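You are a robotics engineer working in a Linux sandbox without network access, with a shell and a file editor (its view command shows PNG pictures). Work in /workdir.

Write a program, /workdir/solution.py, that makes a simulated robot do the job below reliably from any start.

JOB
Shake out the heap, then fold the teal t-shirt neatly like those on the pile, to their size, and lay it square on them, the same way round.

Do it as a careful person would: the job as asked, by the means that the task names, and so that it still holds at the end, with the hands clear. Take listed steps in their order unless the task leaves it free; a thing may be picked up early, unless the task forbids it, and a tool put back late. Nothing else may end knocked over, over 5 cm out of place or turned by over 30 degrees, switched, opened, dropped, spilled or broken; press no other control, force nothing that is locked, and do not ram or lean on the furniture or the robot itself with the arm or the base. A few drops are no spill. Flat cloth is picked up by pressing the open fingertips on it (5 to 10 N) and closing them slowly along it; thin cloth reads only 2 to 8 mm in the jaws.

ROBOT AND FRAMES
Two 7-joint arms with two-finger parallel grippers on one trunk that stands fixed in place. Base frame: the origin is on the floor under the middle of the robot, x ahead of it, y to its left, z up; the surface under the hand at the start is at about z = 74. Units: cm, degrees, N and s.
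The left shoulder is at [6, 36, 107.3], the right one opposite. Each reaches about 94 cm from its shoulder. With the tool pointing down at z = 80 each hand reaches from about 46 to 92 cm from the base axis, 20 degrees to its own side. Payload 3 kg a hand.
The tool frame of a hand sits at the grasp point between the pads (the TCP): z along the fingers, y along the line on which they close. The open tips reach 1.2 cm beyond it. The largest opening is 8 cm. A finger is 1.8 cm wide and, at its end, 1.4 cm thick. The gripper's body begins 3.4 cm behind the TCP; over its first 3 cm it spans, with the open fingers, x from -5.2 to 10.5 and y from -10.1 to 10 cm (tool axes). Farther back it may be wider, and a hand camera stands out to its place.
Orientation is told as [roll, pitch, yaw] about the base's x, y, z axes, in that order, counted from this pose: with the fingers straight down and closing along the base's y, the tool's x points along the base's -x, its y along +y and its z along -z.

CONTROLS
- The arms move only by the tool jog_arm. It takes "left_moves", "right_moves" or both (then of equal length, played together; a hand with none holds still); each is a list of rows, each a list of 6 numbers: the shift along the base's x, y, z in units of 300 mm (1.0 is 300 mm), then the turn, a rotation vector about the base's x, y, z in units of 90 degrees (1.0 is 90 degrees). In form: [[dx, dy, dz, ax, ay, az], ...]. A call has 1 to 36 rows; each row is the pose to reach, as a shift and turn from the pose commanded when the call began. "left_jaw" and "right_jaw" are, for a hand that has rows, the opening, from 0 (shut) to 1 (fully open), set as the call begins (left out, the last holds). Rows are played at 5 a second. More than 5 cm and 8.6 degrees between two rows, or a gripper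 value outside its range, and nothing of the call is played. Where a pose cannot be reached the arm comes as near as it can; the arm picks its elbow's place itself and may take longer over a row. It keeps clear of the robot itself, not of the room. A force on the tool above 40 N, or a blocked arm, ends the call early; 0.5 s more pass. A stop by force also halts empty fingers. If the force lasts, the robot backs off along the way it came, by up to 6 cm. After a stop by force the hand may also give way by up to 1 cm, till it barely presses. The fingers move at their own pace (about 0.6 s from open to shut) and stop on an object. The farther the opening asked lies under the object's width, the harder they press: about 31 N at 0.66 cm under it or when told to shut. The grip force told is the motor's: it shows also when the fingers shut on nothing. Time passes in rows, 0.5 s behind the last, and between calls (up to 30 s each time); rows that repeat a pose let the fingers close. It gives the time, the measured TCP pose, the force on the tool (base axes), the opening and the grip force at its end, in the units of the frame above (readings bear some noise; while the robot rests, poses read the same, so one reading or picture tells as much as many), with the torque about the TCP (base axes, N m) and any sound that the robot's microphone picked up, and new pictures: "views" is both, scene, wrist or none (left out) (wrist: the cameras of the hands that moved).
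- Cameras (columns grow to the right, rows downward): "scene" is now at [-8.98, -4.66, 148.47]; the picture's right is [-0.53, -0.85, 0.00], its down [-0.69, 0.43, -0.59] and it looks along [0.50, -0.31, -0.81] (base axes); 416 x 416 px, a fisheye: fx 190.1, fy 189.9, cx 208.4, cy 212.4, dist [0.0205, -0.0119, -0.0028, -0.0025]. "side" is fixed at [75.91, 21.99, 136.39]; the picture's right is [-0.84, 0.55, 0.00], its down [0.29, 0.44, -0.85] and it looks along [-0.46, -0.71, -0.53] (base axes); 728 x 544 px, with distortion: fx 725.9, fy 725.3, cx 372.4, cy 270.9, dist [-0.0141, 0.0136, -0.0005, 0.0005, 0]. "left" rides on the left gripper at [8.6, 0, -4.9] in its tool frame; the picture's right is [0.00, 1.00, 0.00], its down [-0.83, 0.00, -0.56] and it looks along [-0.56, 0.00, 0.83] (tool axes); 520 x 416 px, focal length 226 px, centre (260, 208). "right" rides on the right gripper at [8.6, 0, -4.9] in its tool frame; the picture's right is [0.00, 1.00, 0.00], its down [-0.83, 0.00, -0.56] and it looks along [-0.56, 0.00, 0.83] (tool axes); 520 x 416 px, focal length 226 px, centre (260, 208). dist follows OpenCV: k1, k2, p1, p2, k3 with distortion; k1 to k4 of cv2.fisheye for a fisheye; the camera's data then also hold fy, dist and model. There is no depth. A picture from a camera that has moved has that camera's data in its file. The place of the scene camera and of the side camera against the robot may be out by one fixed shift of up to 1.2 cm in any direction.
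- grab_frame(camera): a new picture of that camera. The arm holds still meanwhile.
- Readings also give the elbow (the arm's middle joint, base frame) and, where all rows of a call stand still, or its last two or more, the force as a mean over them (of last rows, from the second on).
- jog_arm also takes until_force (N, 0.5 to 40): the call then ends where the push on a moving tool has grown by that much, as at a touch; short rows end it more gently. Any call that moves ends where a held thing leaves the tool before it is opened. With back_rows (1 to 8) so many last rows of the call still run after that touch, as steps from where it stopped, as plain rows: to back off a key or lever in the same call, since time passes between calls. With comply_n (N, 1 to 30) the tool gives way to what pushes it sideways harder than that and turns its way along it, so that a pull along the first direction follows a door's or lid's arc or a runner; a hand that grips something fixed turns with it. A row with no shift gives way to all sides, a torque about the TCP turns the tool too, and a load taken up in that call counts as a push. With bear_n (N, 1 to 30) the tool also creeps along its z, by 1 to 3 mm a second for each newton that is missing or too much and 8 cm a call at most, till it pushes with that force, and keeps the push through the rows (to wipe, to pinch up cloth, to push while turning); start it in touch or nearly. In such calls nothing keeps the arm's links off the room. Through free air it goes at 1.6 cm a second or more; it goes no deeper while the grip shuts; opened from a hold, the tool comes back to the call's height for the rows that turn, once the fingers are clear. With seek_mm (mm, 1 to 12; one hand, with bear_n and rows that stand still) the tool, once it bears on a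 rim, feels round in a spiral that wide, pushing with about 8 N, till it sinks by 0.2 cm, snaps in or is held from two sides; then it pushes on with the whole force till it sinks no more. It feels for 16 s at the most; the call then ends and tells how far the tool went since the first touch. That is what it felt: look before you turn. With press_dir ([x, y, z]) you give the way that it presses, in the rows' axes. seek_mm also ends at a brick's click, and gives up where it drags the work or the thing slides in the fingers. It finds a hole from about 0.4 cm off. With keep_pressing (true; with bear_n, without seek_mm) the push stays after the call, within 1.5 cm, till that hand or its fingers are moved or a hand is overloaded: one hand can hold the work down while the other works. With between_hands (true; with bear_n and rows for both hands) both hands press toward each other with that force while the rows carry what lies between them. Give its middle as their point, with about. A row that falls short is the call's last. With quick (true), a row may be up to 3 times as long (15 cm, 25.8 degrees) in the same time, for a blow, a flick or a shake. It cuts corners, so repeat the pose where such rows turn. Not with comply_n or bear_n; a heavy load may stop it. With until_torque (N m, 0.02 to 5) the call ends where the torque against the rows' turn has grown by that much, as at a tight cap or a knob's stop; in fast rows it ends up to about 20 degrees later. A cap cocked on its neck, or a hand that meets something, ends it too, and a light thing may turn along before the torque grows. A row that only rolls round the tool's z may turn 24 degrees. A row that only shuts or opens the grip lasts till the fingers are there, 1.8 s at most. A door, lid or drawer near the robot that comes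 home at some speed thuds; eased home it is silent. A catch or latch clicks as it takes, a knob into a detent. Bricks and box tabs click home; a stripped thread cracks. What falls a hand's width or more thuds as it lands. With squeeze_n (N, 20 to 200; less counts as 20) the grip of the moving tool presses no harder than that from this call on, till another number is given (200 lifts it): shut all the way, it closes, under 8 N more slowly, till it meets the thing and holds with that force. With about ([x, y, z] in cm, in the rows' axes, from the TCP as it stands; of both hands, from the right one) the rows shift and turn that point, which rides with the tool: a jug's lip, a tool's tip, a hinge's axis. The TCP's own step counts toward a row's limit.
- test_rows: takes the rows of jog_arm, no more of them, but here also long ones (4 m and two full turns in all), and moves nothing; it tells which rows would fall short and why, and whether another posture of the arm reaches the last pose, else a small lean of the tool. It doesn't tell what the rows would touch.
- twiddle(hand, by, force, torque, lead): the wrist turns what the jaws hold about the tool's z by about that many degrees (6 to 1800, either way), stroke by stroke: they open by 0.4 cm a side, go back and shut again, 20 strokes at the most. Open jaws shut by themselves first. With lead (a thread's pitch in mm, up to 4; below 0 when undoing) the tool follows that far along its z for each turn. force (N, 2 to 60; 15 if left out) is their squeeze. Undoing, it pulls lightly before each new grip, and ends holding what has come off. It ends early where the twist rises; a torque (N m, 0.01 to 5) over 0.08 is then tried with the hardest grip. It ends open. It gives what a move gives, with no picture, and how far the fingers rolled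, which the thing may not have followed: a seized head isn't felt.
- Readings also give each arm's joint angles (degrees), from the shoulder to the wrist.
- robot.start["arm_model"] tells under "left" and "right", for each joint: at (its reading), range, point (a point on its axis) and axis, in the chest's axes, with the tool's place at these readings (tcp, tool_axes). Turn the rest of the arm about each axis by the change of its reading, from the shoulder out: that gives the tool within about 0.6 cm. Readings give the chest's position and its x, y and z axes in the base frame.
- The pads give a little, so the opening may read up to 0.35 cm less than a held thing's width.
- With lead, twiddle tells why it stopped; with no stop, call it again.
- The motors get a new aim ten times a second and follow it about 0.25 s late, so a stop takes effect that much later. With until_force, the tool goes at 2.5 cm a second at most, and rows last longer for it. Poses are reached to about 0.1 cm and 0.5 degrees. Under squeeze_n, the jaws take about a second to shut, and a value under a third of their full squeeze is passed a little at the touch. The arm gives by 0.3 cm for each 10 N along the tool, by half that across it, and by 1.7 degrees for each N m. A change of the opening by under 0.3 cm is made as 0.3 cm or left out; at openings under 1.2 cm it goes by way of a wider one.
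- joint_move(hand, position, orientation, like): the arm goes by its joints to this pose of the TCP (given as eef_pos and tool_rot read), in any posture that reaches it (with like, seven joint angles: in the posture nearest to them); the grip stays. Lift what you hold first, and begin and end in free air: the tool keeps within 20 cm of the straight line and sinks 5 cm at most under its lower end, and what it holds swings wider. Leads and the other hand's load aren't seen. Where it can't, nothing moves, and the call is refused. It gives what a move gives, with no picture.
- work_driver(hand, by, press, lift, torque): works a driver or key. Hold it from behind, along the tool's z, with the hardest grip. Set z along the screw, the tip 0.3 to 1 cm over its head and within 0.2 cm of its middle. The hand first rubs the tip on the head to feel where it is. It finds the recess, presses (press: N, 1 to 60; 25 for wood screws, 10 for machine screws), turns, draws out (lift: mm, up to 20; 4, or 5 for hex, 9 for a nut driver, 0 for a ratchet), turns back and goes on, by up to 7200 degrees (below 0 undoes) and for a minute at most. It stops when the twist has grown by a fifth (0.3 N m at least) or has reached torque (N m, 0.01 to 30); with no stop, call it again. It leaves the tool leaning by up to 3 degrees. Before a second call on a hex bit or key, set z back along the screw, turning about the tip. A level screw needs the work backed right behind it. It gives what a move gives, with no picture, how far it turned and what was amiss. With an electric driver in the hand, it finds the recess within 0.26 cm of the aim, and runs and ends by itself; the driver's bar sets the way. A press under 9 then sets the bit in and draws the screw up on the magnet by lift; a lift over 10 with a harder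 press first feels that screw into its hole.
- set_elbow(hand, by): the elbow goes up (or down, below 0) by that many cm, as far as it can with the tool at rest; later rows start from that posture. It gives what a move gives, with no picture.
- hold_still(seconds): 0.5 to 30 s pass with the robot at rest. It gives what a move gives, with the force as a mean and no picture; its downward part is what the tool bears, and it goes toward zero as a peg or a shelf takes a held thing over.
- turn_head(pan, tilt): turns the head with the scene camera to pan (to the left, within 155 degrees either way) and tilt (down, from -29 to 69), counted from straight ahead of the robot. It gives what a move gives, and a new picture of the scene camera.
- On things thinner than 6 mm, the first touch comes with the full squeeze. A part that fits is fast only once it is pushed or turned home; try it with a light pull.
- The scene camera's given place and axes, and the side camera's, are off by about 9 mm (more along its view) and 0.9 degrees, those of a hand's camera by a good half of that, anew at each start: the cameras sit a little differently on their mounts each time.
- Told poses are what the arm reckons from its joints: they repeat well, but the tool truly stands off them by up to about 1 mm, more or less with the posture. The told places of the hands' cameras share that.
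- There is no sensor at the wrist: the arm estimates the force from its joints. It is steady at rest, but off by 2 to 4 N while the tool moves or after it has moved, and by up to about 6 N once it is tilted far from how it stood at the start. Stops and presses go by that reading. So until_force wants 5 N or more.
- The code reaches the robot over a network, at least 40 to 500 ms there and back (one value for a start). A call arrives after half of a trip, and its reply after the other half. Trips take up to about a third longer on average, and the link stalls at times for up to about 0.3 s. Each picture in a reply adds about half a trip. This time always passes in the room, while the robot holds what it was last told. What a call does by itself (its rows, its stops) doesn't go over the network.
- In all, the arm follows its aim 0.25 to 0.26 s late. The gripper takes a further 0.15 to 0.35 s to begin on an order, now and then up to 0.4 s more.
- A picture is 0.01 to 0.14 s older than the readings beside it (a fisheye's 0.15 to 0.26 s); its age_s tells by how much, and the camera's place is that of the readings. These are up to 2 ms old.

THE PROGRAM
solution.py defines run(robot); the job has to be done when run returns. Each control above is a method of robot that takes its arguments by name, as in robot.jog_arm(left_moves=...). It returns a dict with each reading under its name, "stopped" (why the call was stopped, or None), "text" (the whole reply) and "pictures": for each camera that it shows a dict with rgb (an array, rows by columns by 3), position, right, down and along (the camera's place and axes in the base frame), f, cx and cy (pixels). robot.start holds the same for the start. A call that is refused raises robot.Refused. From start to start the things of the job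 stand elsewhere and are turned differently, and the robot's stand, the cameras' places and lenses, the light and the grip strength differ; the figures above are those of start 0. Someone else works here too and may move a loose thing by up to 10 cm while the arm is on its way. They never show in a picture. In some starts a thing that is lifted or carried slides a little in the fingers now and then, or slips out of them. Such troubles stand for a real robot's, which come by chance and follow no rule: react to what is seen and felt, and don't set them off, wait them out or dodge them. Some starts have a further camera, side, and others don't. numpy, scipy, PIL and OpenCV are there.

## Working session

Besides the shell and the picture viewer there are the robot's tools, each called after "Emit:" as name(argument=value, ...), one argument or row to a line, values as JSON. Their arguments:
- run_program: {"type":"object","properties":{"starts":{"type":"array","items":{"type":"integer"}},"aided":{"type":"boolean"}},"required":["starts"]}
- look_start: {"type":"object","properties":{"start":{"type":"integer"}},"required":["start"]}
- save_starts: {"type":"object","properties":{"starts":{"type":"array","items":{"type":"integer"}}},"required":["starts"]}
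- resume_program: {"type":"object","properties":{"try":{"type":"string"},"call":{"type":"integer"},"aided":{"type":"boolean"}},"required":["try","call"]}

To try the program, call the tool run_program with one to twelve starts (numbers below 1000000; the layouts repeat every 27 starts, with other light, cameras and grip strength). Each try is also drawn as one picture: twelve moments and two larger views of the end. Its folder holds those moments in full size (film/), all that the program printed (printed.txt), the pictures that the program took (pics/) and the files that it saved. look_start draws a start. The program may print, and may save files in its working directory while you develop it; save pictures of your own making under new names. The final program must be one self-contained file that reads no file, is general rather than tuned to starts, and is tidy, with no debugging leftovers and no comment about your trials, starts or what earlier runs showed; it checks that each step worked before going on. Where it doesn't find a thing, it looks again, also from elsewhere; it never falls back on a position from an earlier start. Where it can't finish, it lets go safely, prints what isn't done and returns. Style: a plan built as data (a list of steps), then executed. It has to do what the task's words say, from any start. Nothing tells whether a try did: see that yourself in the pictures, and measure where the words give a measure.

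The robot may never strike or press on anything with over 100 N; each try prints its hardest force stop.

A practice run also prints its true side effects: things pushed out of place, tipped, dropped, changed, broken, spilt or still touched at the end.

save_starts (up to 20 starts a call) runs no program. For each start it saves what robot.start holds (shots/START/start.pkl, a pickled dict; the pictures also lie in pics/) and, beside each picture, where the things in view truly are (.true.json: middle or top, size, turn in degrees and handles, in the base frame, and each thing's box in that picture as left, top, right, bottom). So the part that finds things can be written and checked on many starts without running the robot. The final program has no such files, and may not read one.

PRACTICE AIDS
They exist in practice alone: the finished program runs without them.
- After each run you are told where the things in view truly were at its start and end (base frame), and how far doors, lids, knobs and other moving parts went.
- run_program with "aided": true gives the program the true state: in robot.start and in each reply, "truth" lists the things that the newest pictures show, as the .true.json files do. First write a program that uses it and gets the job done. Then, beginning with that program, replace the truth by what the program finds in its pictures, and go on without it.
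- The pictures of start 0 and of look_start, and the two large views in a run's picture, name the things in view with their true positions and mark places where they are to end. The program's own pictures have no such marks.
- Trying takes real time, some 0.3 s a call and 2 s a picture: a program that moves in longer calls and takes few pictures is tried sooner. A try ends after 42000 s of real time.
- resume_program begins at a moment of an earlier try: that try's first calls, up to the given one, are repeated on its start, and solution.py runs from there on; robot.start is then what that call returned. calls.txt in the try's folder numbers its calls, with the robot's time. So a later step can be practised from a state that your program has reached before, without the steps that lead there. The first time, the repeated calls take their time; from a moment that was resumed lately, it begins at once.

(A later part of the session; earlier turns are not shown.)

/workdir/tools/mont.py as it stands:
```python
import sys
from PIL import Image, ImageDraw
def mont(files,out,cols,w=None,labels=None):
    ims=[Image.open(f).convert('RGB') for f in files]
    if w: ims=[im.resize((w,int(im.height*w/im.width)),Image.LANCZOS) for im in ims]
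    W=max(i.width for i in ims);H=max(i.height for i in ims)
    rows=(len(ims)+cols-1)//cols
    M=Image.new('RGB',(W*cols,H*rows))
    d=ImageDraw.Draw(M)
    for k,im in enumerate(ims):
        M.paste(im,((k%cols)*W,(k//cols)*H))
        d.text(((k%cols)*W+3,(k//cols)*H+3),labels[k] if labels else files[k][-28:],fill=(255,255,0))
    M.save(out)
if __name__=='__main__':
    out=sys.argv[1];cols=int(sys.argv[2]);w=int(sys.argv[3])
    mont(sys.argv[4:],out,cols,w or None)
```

View /tmp/m1.png

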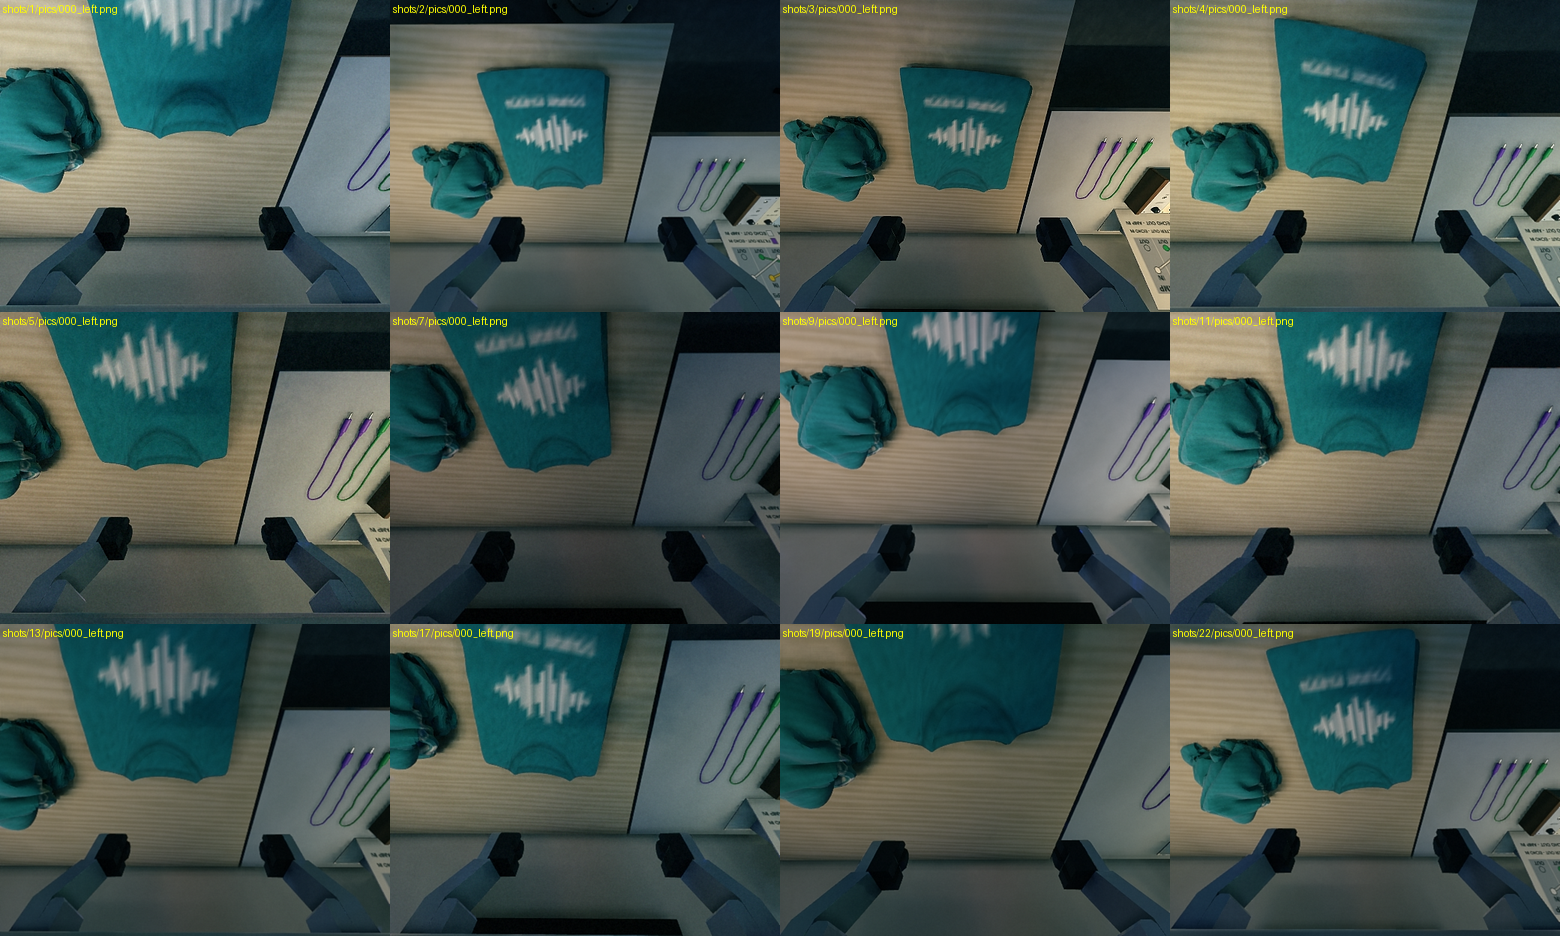

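View /tmp/m2.png

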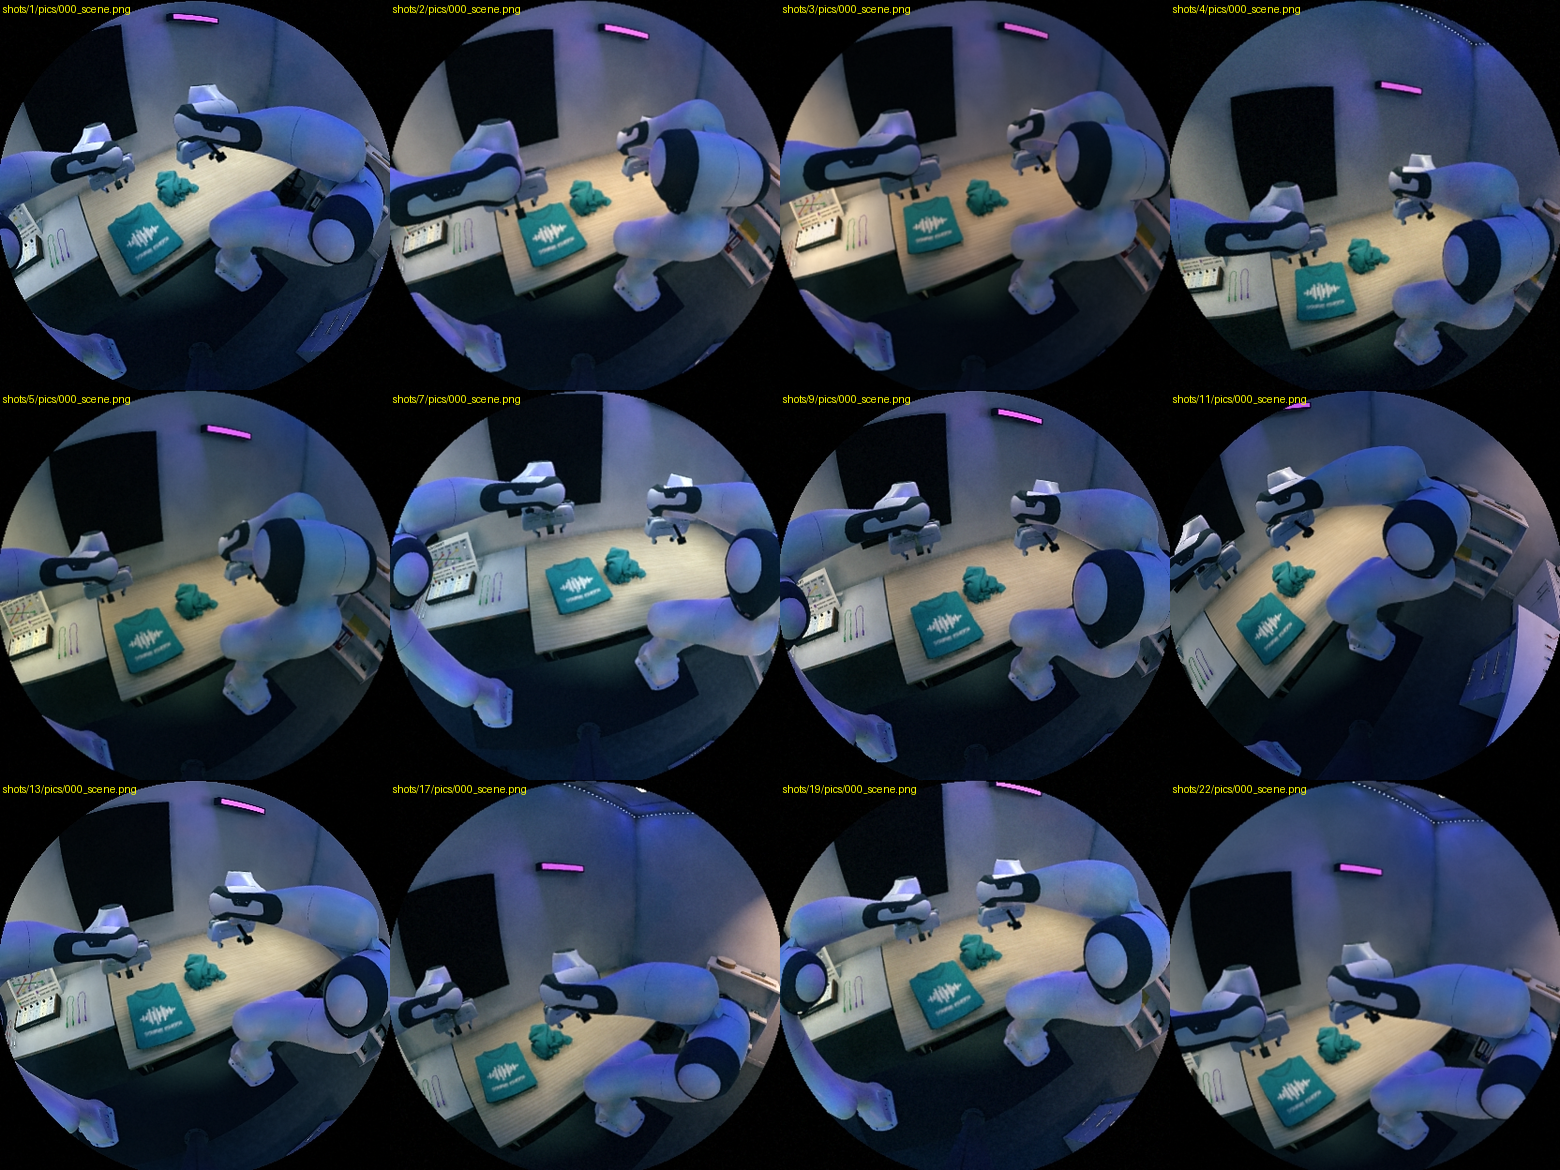

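View /tmp/m3.png

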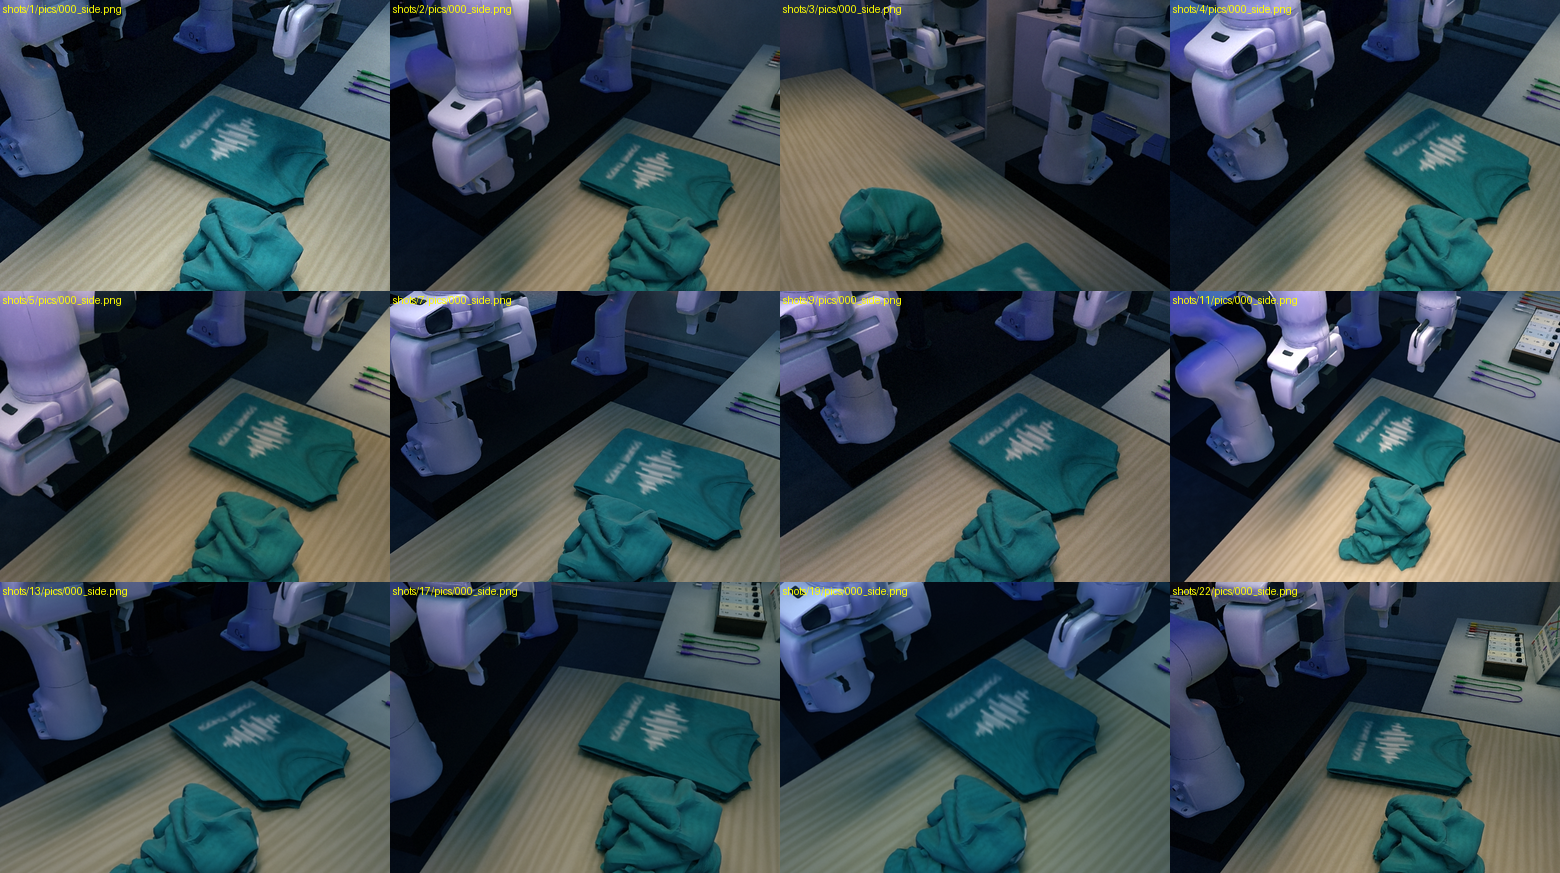

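```bash
which gcc g++ cc clang tcc rustc go as ld make node; python3 -c "
import pkgutil
print(sorted(m.name for m in pkgutil.iter_modules() if not m.name.startswith('_')))" | tr ',' '\n' | tr -d "' " | tr '\n' ' '; lscpu | egrep 'Model name|Flags' | cut -c1-900; df -h /workdir /tmp
```

```text
[OpenGL PIL abc absl antigravity argparse array ast asyncio base64 bdb binascii bisect bz2 cProfile calendar cmath cmd code codecs codeop collections colorsys compileall concurrent configparser contextlib contextvars copy copyreg csv ctypes curses cv2 dataclasses datetime dbm decimal difflib dis doctest email encodings ensurepip enum etils fcntl filecmp fileinput fnmatch fractions fsspec ftplib functools genericpath getopt getpass gettext glfw glob graphlib grp gzip hashlib heapq hmac html http idlelib imaplib importlib importlib_resources inspect io ipaddress json keyword linecache locale logging lzma mailbox math mimetypes mmap modulefinder mujoco multiprocessing netrc ntpath nturl2path numbers numpy opcode operator optparse os pathlib pdb pickle pickletools pkgutil platform plistlib poplib posixpath pprint profile pstats pty py_compile pyclbr pydoc pydoc_data pyexpat queue quopri random re readline reprlib resource rlcompleter robot_link runpy sched scipy secrets select selectors shelve shlex shutil signal site smtplib socket socketserver sqlite3 sre_compile sre_constants sre_parse ssl stat statistics string stringprep struct subprocess symtable sysconfig syslog tabnanny tarfile tempfile termios test textwrap this threading timeit tkinter token tokenize tomllib trace traceback tracemalloc tty turtle turtledemo types typing typing_extensions unicodedata unittest urllib uuid venv warnings wave weakref webbrowser wsgiref xml xmlrpc xxlimited xxlimited_35 xxsubtype zipapp zipfile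 zipimport zipp zlib zoneinfo] Filesystem      Size  Used Avail Use% Mounted on
/dev/vda        252G  1.5G   80G   2% /
/dev/vda        252G  1.5G   80G   2% /which: no gcc in (/usr/local/sbin:/usr/local/bin:/usr/sbin:/usr/bin:/sbin:/bin)
which: no g++ in (/usr/local/sbin:/usr/local/bin:/usr/sbin:/usr/bin:/sbin:/bin)
which: no cc in (/usr/local/sbin:/usr/local/bin:/usr/sbin:/usr/bin:/sbin:/bin)
which: no clang in (/usr/local/sbin:/usr/local/bin:/usr/sbin:/usr/bin:/sbin:/bin)
which: no tcc in (/usr/local/sbin:/usr/local/bin:/usr/sbin:/usr/bin:/sbin:/bin)
which: no rustc in (/usr/local/sbin:/usr/local/bin:/usr/sbin:/usr/bin:/sbin:/bin)
which: no go in (/usr/local/sbin:/usr/local/bin:/usr/sbin:/usr/bin:/sbin:/bin)
which: no as in (/usr/local/sbin:/usr/local/bin:/usr/sbin:/usr/bin:/sbin:/bin)
which: no ld in (/usr/local/sbin:/usr/local/bin:/usr/sbin:/usr/bin:/sbin:/bin)
which: no make in (/usr/local/sbin:/usr/local/bin:/usr/sbin:/usr/bin:/sbin:/bin)
which: no node in (/usr/local/sbin:/usr/local/bin:/usr/sbin:/usr/bin:/sbin:/bin)
bash: lscpu: command not found
```

Emit:
look_start(
  start=7,
)

```text
t: 0.0
left_eef_pos: [54.31, -3.5, 110.46]
left_tool_rot: [0.0, 0.0, 0.0]
left_wrist_force: [0.0, 0.0, 0.0]
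left_torque: [0.0, 0.0, 0.0]
left_opening: 8.0
left_grasp_force: 0.1
left_joint angles: [28.1, 12.4, 12.3, 97.7, -2.8, 70.3, 41.1]
left_elbow: [18.1, 27.5, 136.41]
right_eef_pos: [40.62, -47.95, 108.42]
right_tool_rot: [0.0, 0.0, 0.0]
right_wrist_force: [0.0, 0.0, 0.0]
right_torque: [0.0, 0.0, 0.0]
right_opening: 8.0
right_grasp_force: 0.0
right_joint angles: [-19.0, -33.2, -0.1, 148.8, 0.0, 64.4, -19.0]
right_elbow: [-3.8, -32.61, 138.32]
chest position: [0.01, 0.01, 107.31]
chest axes: [[1.0, 0.0004, 0.0], [-0.0004, 1.0, 0.0], [0.0, 0.0, 1.0]]
head pan, tilt: [-14.9, 50.8]
pictures: runs/003_start7/pics/000_scene.png, runs/003_start7/pics/000_right.png, runs/003_start7/pics/000_left.png, runs/003_start7/pics/000_side.png
```

Emit:
run_program(
  starts=[0],
  aided=true,
)

```text
start 0: the program ran to its end; ended at 16 s after 7 calls; force stops 0; side effects: band tee is still touched; picture: runs/004_start0/film.png
truly, at the start (base frame, cm): teal t-shirt middle [58.0, -39.7, 78.4], its own corners (two of the hem, then the upper outer ends) [[48.6, -40.5, 74.4], [59.1, -37.9, 74.2], [50.0, -52.3, 75.2], [51.1, -33.8, 74.1]], the middle of its top edge [68.9, -42.9, 74.5], 12% lying open; folded teal t-shirt middle [53.8, -6.5, 76.9], turned -87.0 degrees; folded teal t-shirt middle [55.4, -5.8, 74.9], turned -90.0 degrees
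truly, at the end (base frame, cm): teal t-shirt middle [49.0, -36.9, 119.3], its own corners (two of the hem, then the upper outer ends) [[38.1, -40.8, 113.3], [46.7, -35.6, 116.8], [47.9, -37.3, 103.2], [42.2, -34.2, 99.9]], the middle of its top edge [52.3, -32.6, 102.0], 9% lying open; folded teal t-shirt middle [53.8, -6.5, 76.9], turned -87.0 degrees; folded teal t-shirt middle [55.4, -5.8, 74.9], turned -90.0 degrees
0.9, 0.6, 1.4] o7.99 | r [58.02, -38.99, 100.01] [0.1, 0.6, -0.4] F[0.1, -0.7, 0.0] o7.99
#3 jog_arm t=6.9 wall=31.4 stop=None | l [40.88, -3.77, 104.6] [0.0, 0.0, 0.0] F[0.8, 0.9, 1.2] o7.99 | r [58.09, -38.05, 82.07] [0.0, 0.3, -0.3] F[0.5, 0.4, -0.8] o7.99
t: 6.9
left_eef_pos: [40.88, -3.77, 104.6]
left_tool_rot: [0.0, 0.0, 0.0]
left_wrist_force: [0.8, 0.9, 1.2]
left_torque: [-0.06, 0.11, 0.04]
left_opening: 7.99
left_grasp_force: 0.1
left_joint angles: [41.3, -1.6, 7.4, 124.4, 0.2, 57.2, 48.6]
left_elbow: [10.79, 30.39, 139.11]
right_eef_pos: [58.09, -38.05, 82.07]
right_tool_rot: [0.0, 0.3, -0.3]
right_wrist_force: [0.5, 0.4, -0.8]
right_torque: [-0.13, -0.27, -0.27]
right_opening: 7.99
right_grasp_force: 0.0
right_joint angles: [-12.6, 21.8, 9.5, 132.5, -8.0, 26.6, 3.8]
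right_elbow: [25.09, -38.89, 133.6]
right joints allow a turn about the tool's z of: [160.0, -250.0]
chest position: [-0.03, 0.0, 107.3]
chest axes: [[1.0, 0.0, 0.0003], [0.0, 1.0, -0.0001], [-0.0003, 0.0001, 1.0]]
head pan, tilt: [-32.1, 54.1]
#4 jog_arm t=10.9 wall=184.4 stop=None | l [40.92, -3.76, 104.59] [0.0, 0.0, 0.0] F[1.0, 1.2, 0.7] o7.99 | r [58.04, -38.04, 82.03] [-0.2, 0.3, 0.1] F[1.1, -0.6, 1.0] o0.78
#5 jog_arm t=13.1 wall=86.7 stop=None | l [40.93, -3.77, 104.59] [0.0, 0.0, 0.1] F[0.8, 1.1, 0.2] o7.99 | r [58.03, -38.06, 110.06] [-0.1, 0.3, 0.1] F[1.3, 1.2, -2.2] o0.78
#6 jog_arm t=15.2 wall=67.5 stop=None | l [40.94, -3.77, 104.58] [0.0, 0.0, 0.0] F[0.4, 0.8, 0.5] o7.99 | r [49.95, -37.93, 134.9] [-0.2, 0.2, 0.1] F[1.0, 0.6, -3.6] o0.78
t: 15.2
left_eef_pos: [40.94, -3.77, 104.58]
left_tool_rot: [0.0, 0.0, 0.0]
left_wrist_force: [0.4, 0.8, 0.5]
left_torque: [-0.02, 0.1, 0.19]
left_opening: 7.99
left_grasp_force: 0.2
left_joint angles: [41.3, -1.6, 7.4, 124.4, 0.2, 57.3, 48.6]
left_elbow: [10.79, 30.39, 139.11]
right_eef_pos: [49.95, -37.93, 134.9]
right_tool_rot: [-0.2, 0.2, 0.1]
right_wrist_force: [1.0, 0.6, -3.6]
right_torque: [-0.08, -0.03, -0.05]
right_opening: 0.78
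right_grasp_force: 23.4
right_joint angles: [-13.3, -16.2, 8.5, 94.5, 2.2, 101.6, -4.8]
right_elbow: [5.29, -34.58, 139.9]
right joints allow a turn about the tool's z of: [130.0, -210.0]
chest position: [0.02, -0.02, 107.3]
chest axes: [[1.0, 0.0, -0.0002], [0.0, 1.0, 0.0001], [0.0002, -0.0001, 1.0]]
head pan, tilt: [-32.1, 54.1]
#7 grab_frame t=15.2 wall=13.2 stop=None | l [40.94, -3.77, 104.58] [0.0, 0.0, 0.0] F[0.4, 0.8, 0.5] o7.99 | r [49.95, -37.93, 134.9] [-0.2, 0.2, 0.1] F[1.0, 0.6, -3.6] o0.78
```

```bash
cd /workdir; ls -R runs/004_start0; cat runs/004_start0/calls.txt | cut -c1-300; grep '^#' runs/004_start0/printed.txt
```

```text
runs/004_start0:
calls.txt
film
film.png
pics
printed.txt
solution.py

runs/004_start0/film:
00_0s.png
01_0s.png
02_5s.png
03_5s.png
04_11s.png
05_11s.png
06_13s.png
07_13s.png
08_15s.png
09_15s.png
10_16s.png
11_16s.png

runs/004_start0/pics:
000_left.json
000_left.png
000_right.json
000_right.png
000_scene.json
000_scene.png
000_side.json
000_side.png
001_right.json
001_right.png
002_right.json
002_right.png
004_right.json
004_right.png
007_right.json
007_right.png
007_scene.json
007_scene.png
008_right.json
008_right.png
008_scene.json
008_scene.png
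009_side.json
009_side.png
1 2.3 s jog_arm
2 5.1 s jog_arm
3 6.9 s jog_arm
4 10.9 s jog_arm
5 13.1 s jog_arm
6 15.2 s jog_arm
7 15.6 s grab_frame
#1 jog_arm t=2.3 wall=5.8 stop=None | l [40.9, -3.74, 104.61] [0.0, -0.1, 0.0] F[0.5, 0.4, 0.3] o7.99 | r [44.91, -69.97, 124.92] [0.0, 24.7, 0.0] F[0.3, 0.5, -0.9] o7.99
#2 jog_arm t=5.1 wall=6.6 stop=None | l [40.91, -3.75, 104.6] [0.0, 0.0, 0.0] F[0.9, 0.6, 1.4] o7.99 | r [58.02, -38.99, 100.01] [0.1, 0.6, -0.4] F[0.1, -0.7, 0.0] o7.99
#3 jog_arm t=6.9 wall=31.4 stop=None | l [40.88, -3.77, 104.6] [0.0, 0.0, 0.0] F[0.8, 0.9, 1.2] o7.99 | r [58.09, -38.05, 82.07] [0.0, 0.3, -0.3] F[0.5, 0.4, -0.8] o7.99
#4 jog_arm t=10.9 wall=184.4 stop=None | l [40.92, -3.76, 104.59] [0.0, 0.0, 0.0] F[1.0, 1.2, 0.7] o7.99 | r [58.04, -38.04, 82.03] [-0.2, 0.3, 0.1] F[1.1, -0.6, 1.0] o0.78
#5 jog_arm t=13.1 wall=86.7 stop=None | l [40.93, -3.77, 104.59] [0.0, 0.0, 0.1] F[0.8, 1.1, 0.2] o7.99 | r [58.03, -38.06, 110.06] [-0.1, 0.3, 0.1] F[1.3, 1.2, -2.2] o0.78
#6 jog_arm t=15.2 wall=67.5 stop=None | l [40.94, -3.77, 104.58] [0.0, 0.0, 0.0] F[0.4, 0.8, 0.5] o7.99 | r [49.95, -37.93, 134.9] [-0.2, 0.2, 0.1] F[1.0, 0.6, -3.6] o0.78
#7 grab_frame t=15.2 wall=13.2 stop=None | l [40.94, -3.77, 104.58] [0.0, 0.0, 0.0] F[0.4, 0.8, 0.5] o7.99 | r [49.95, -37.93, 134.9] [-0.2, 0.2, 0.1] F[1.0, 0.6, -3.6] o0.78
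```

View /workdir/runs/004_start0/film.png

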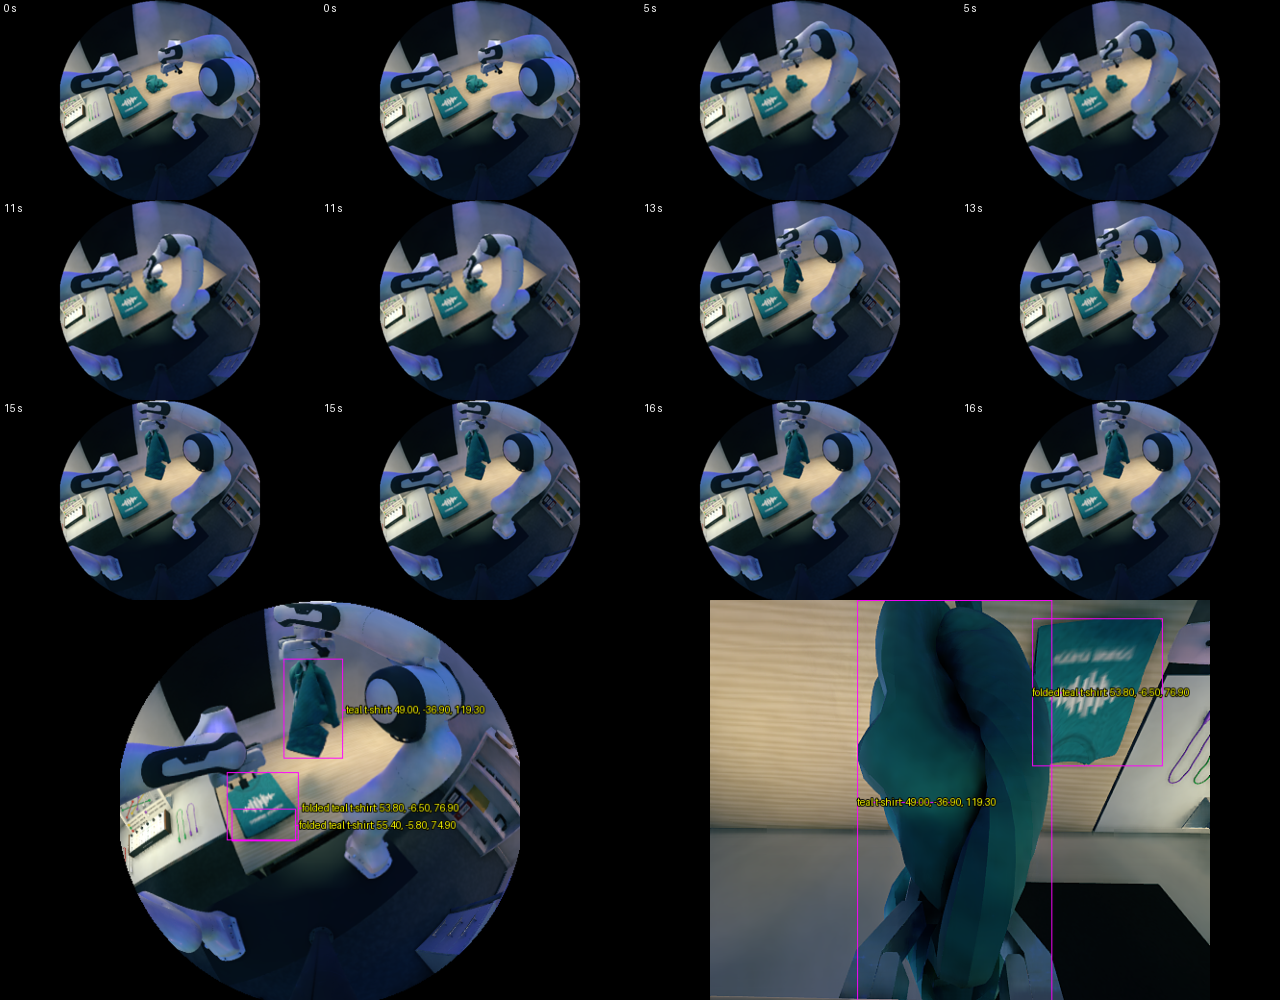

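```bash
cd /workdir; python3 tools/mont.py /tmp/m1.png 2 780 runs/004_start0/pics/{001_right,002_right,004_right,009_side}.png
cat > tools/ld.py <<'E'
import sys,json,numpy as np,cv2
sys.path.insert(0,'/workdir/dev')
from base import *
from PIL import Image
def load(f):
    f=f[:-4] if f.endswith('.png') else f
    p=json.load(open(f+'.json')); p['rgb']=np.array(Image.open(f+'.png').convert('RGB')); return Cam(p)
def save(f,a): Image.fromarray(a).save(f)
def grid(im,x0,x1,y0,y1,res,st=10):
    im=im.copy()
    for x in range(int(np.ceil(x0/st))*st,x1+1,st):
        r=int((x1-x)*res); cv2.line(im,(0,r),(12,r),(255,255,0),1); cv2.putText(im,str(x),(14,r+4),0,0.4,(255,255,0),1)
        for y in range(int(np.ceil(y0/st))*st,y1+1,st): cv2.circle(im,(int((y1-y)*res),r),1,(255,0,0),-1)
    for y in range(int(np.ceil(y0/st))*st,y1+1,st):
        c=int((y1-y)*res); cv2.line(im,(c,0),(c,12),(255,255,0),1); cv2.putText(im,str(y),(c-12,24),0,0.4,(255,255,0),1)
    return im
E
cd tools; python3 -c "
from ld import *
a=[grid(load(f).ortho(74,0,110,-170,70,5),0,110,-170,70,5) for f in ['../runs/004_start0/pics/001_right','../shots/2/pics/000_left']]
save('/tmp/m2.png',np.vstack(a))"
```

```text
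(no output)
```

View /tmp/m1.png

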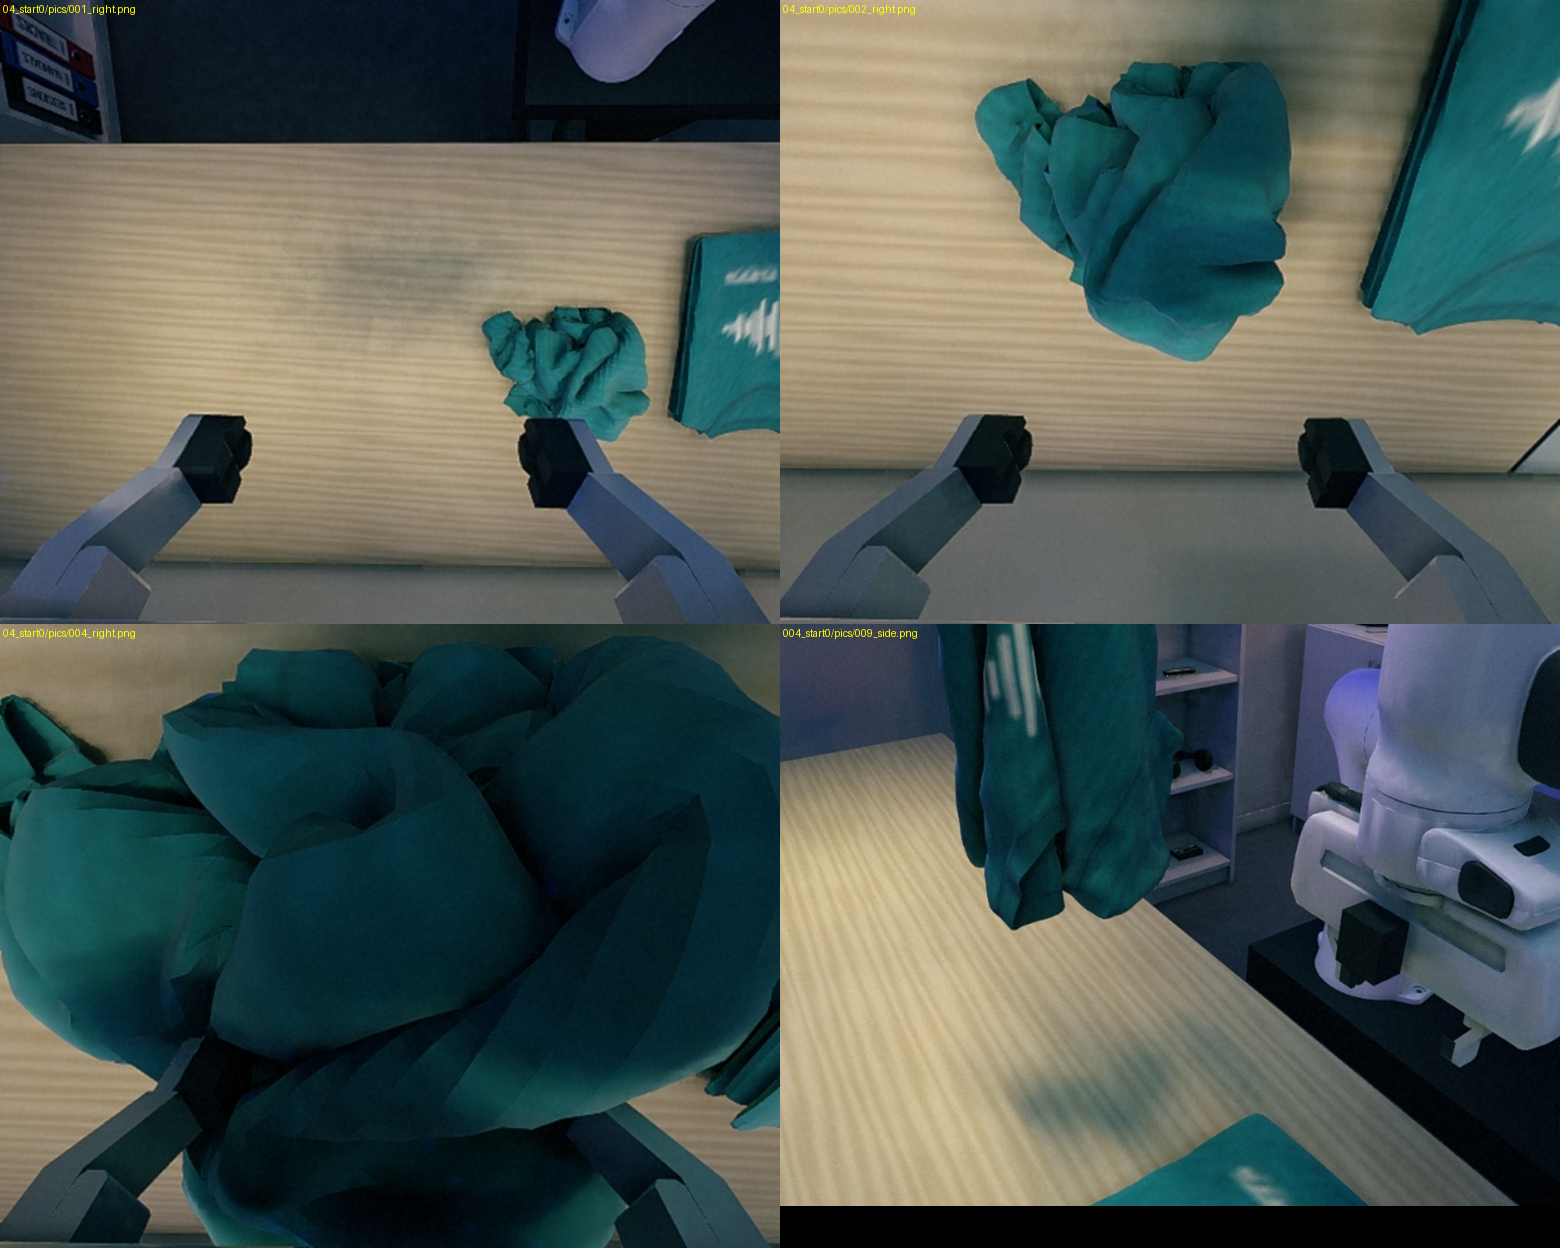

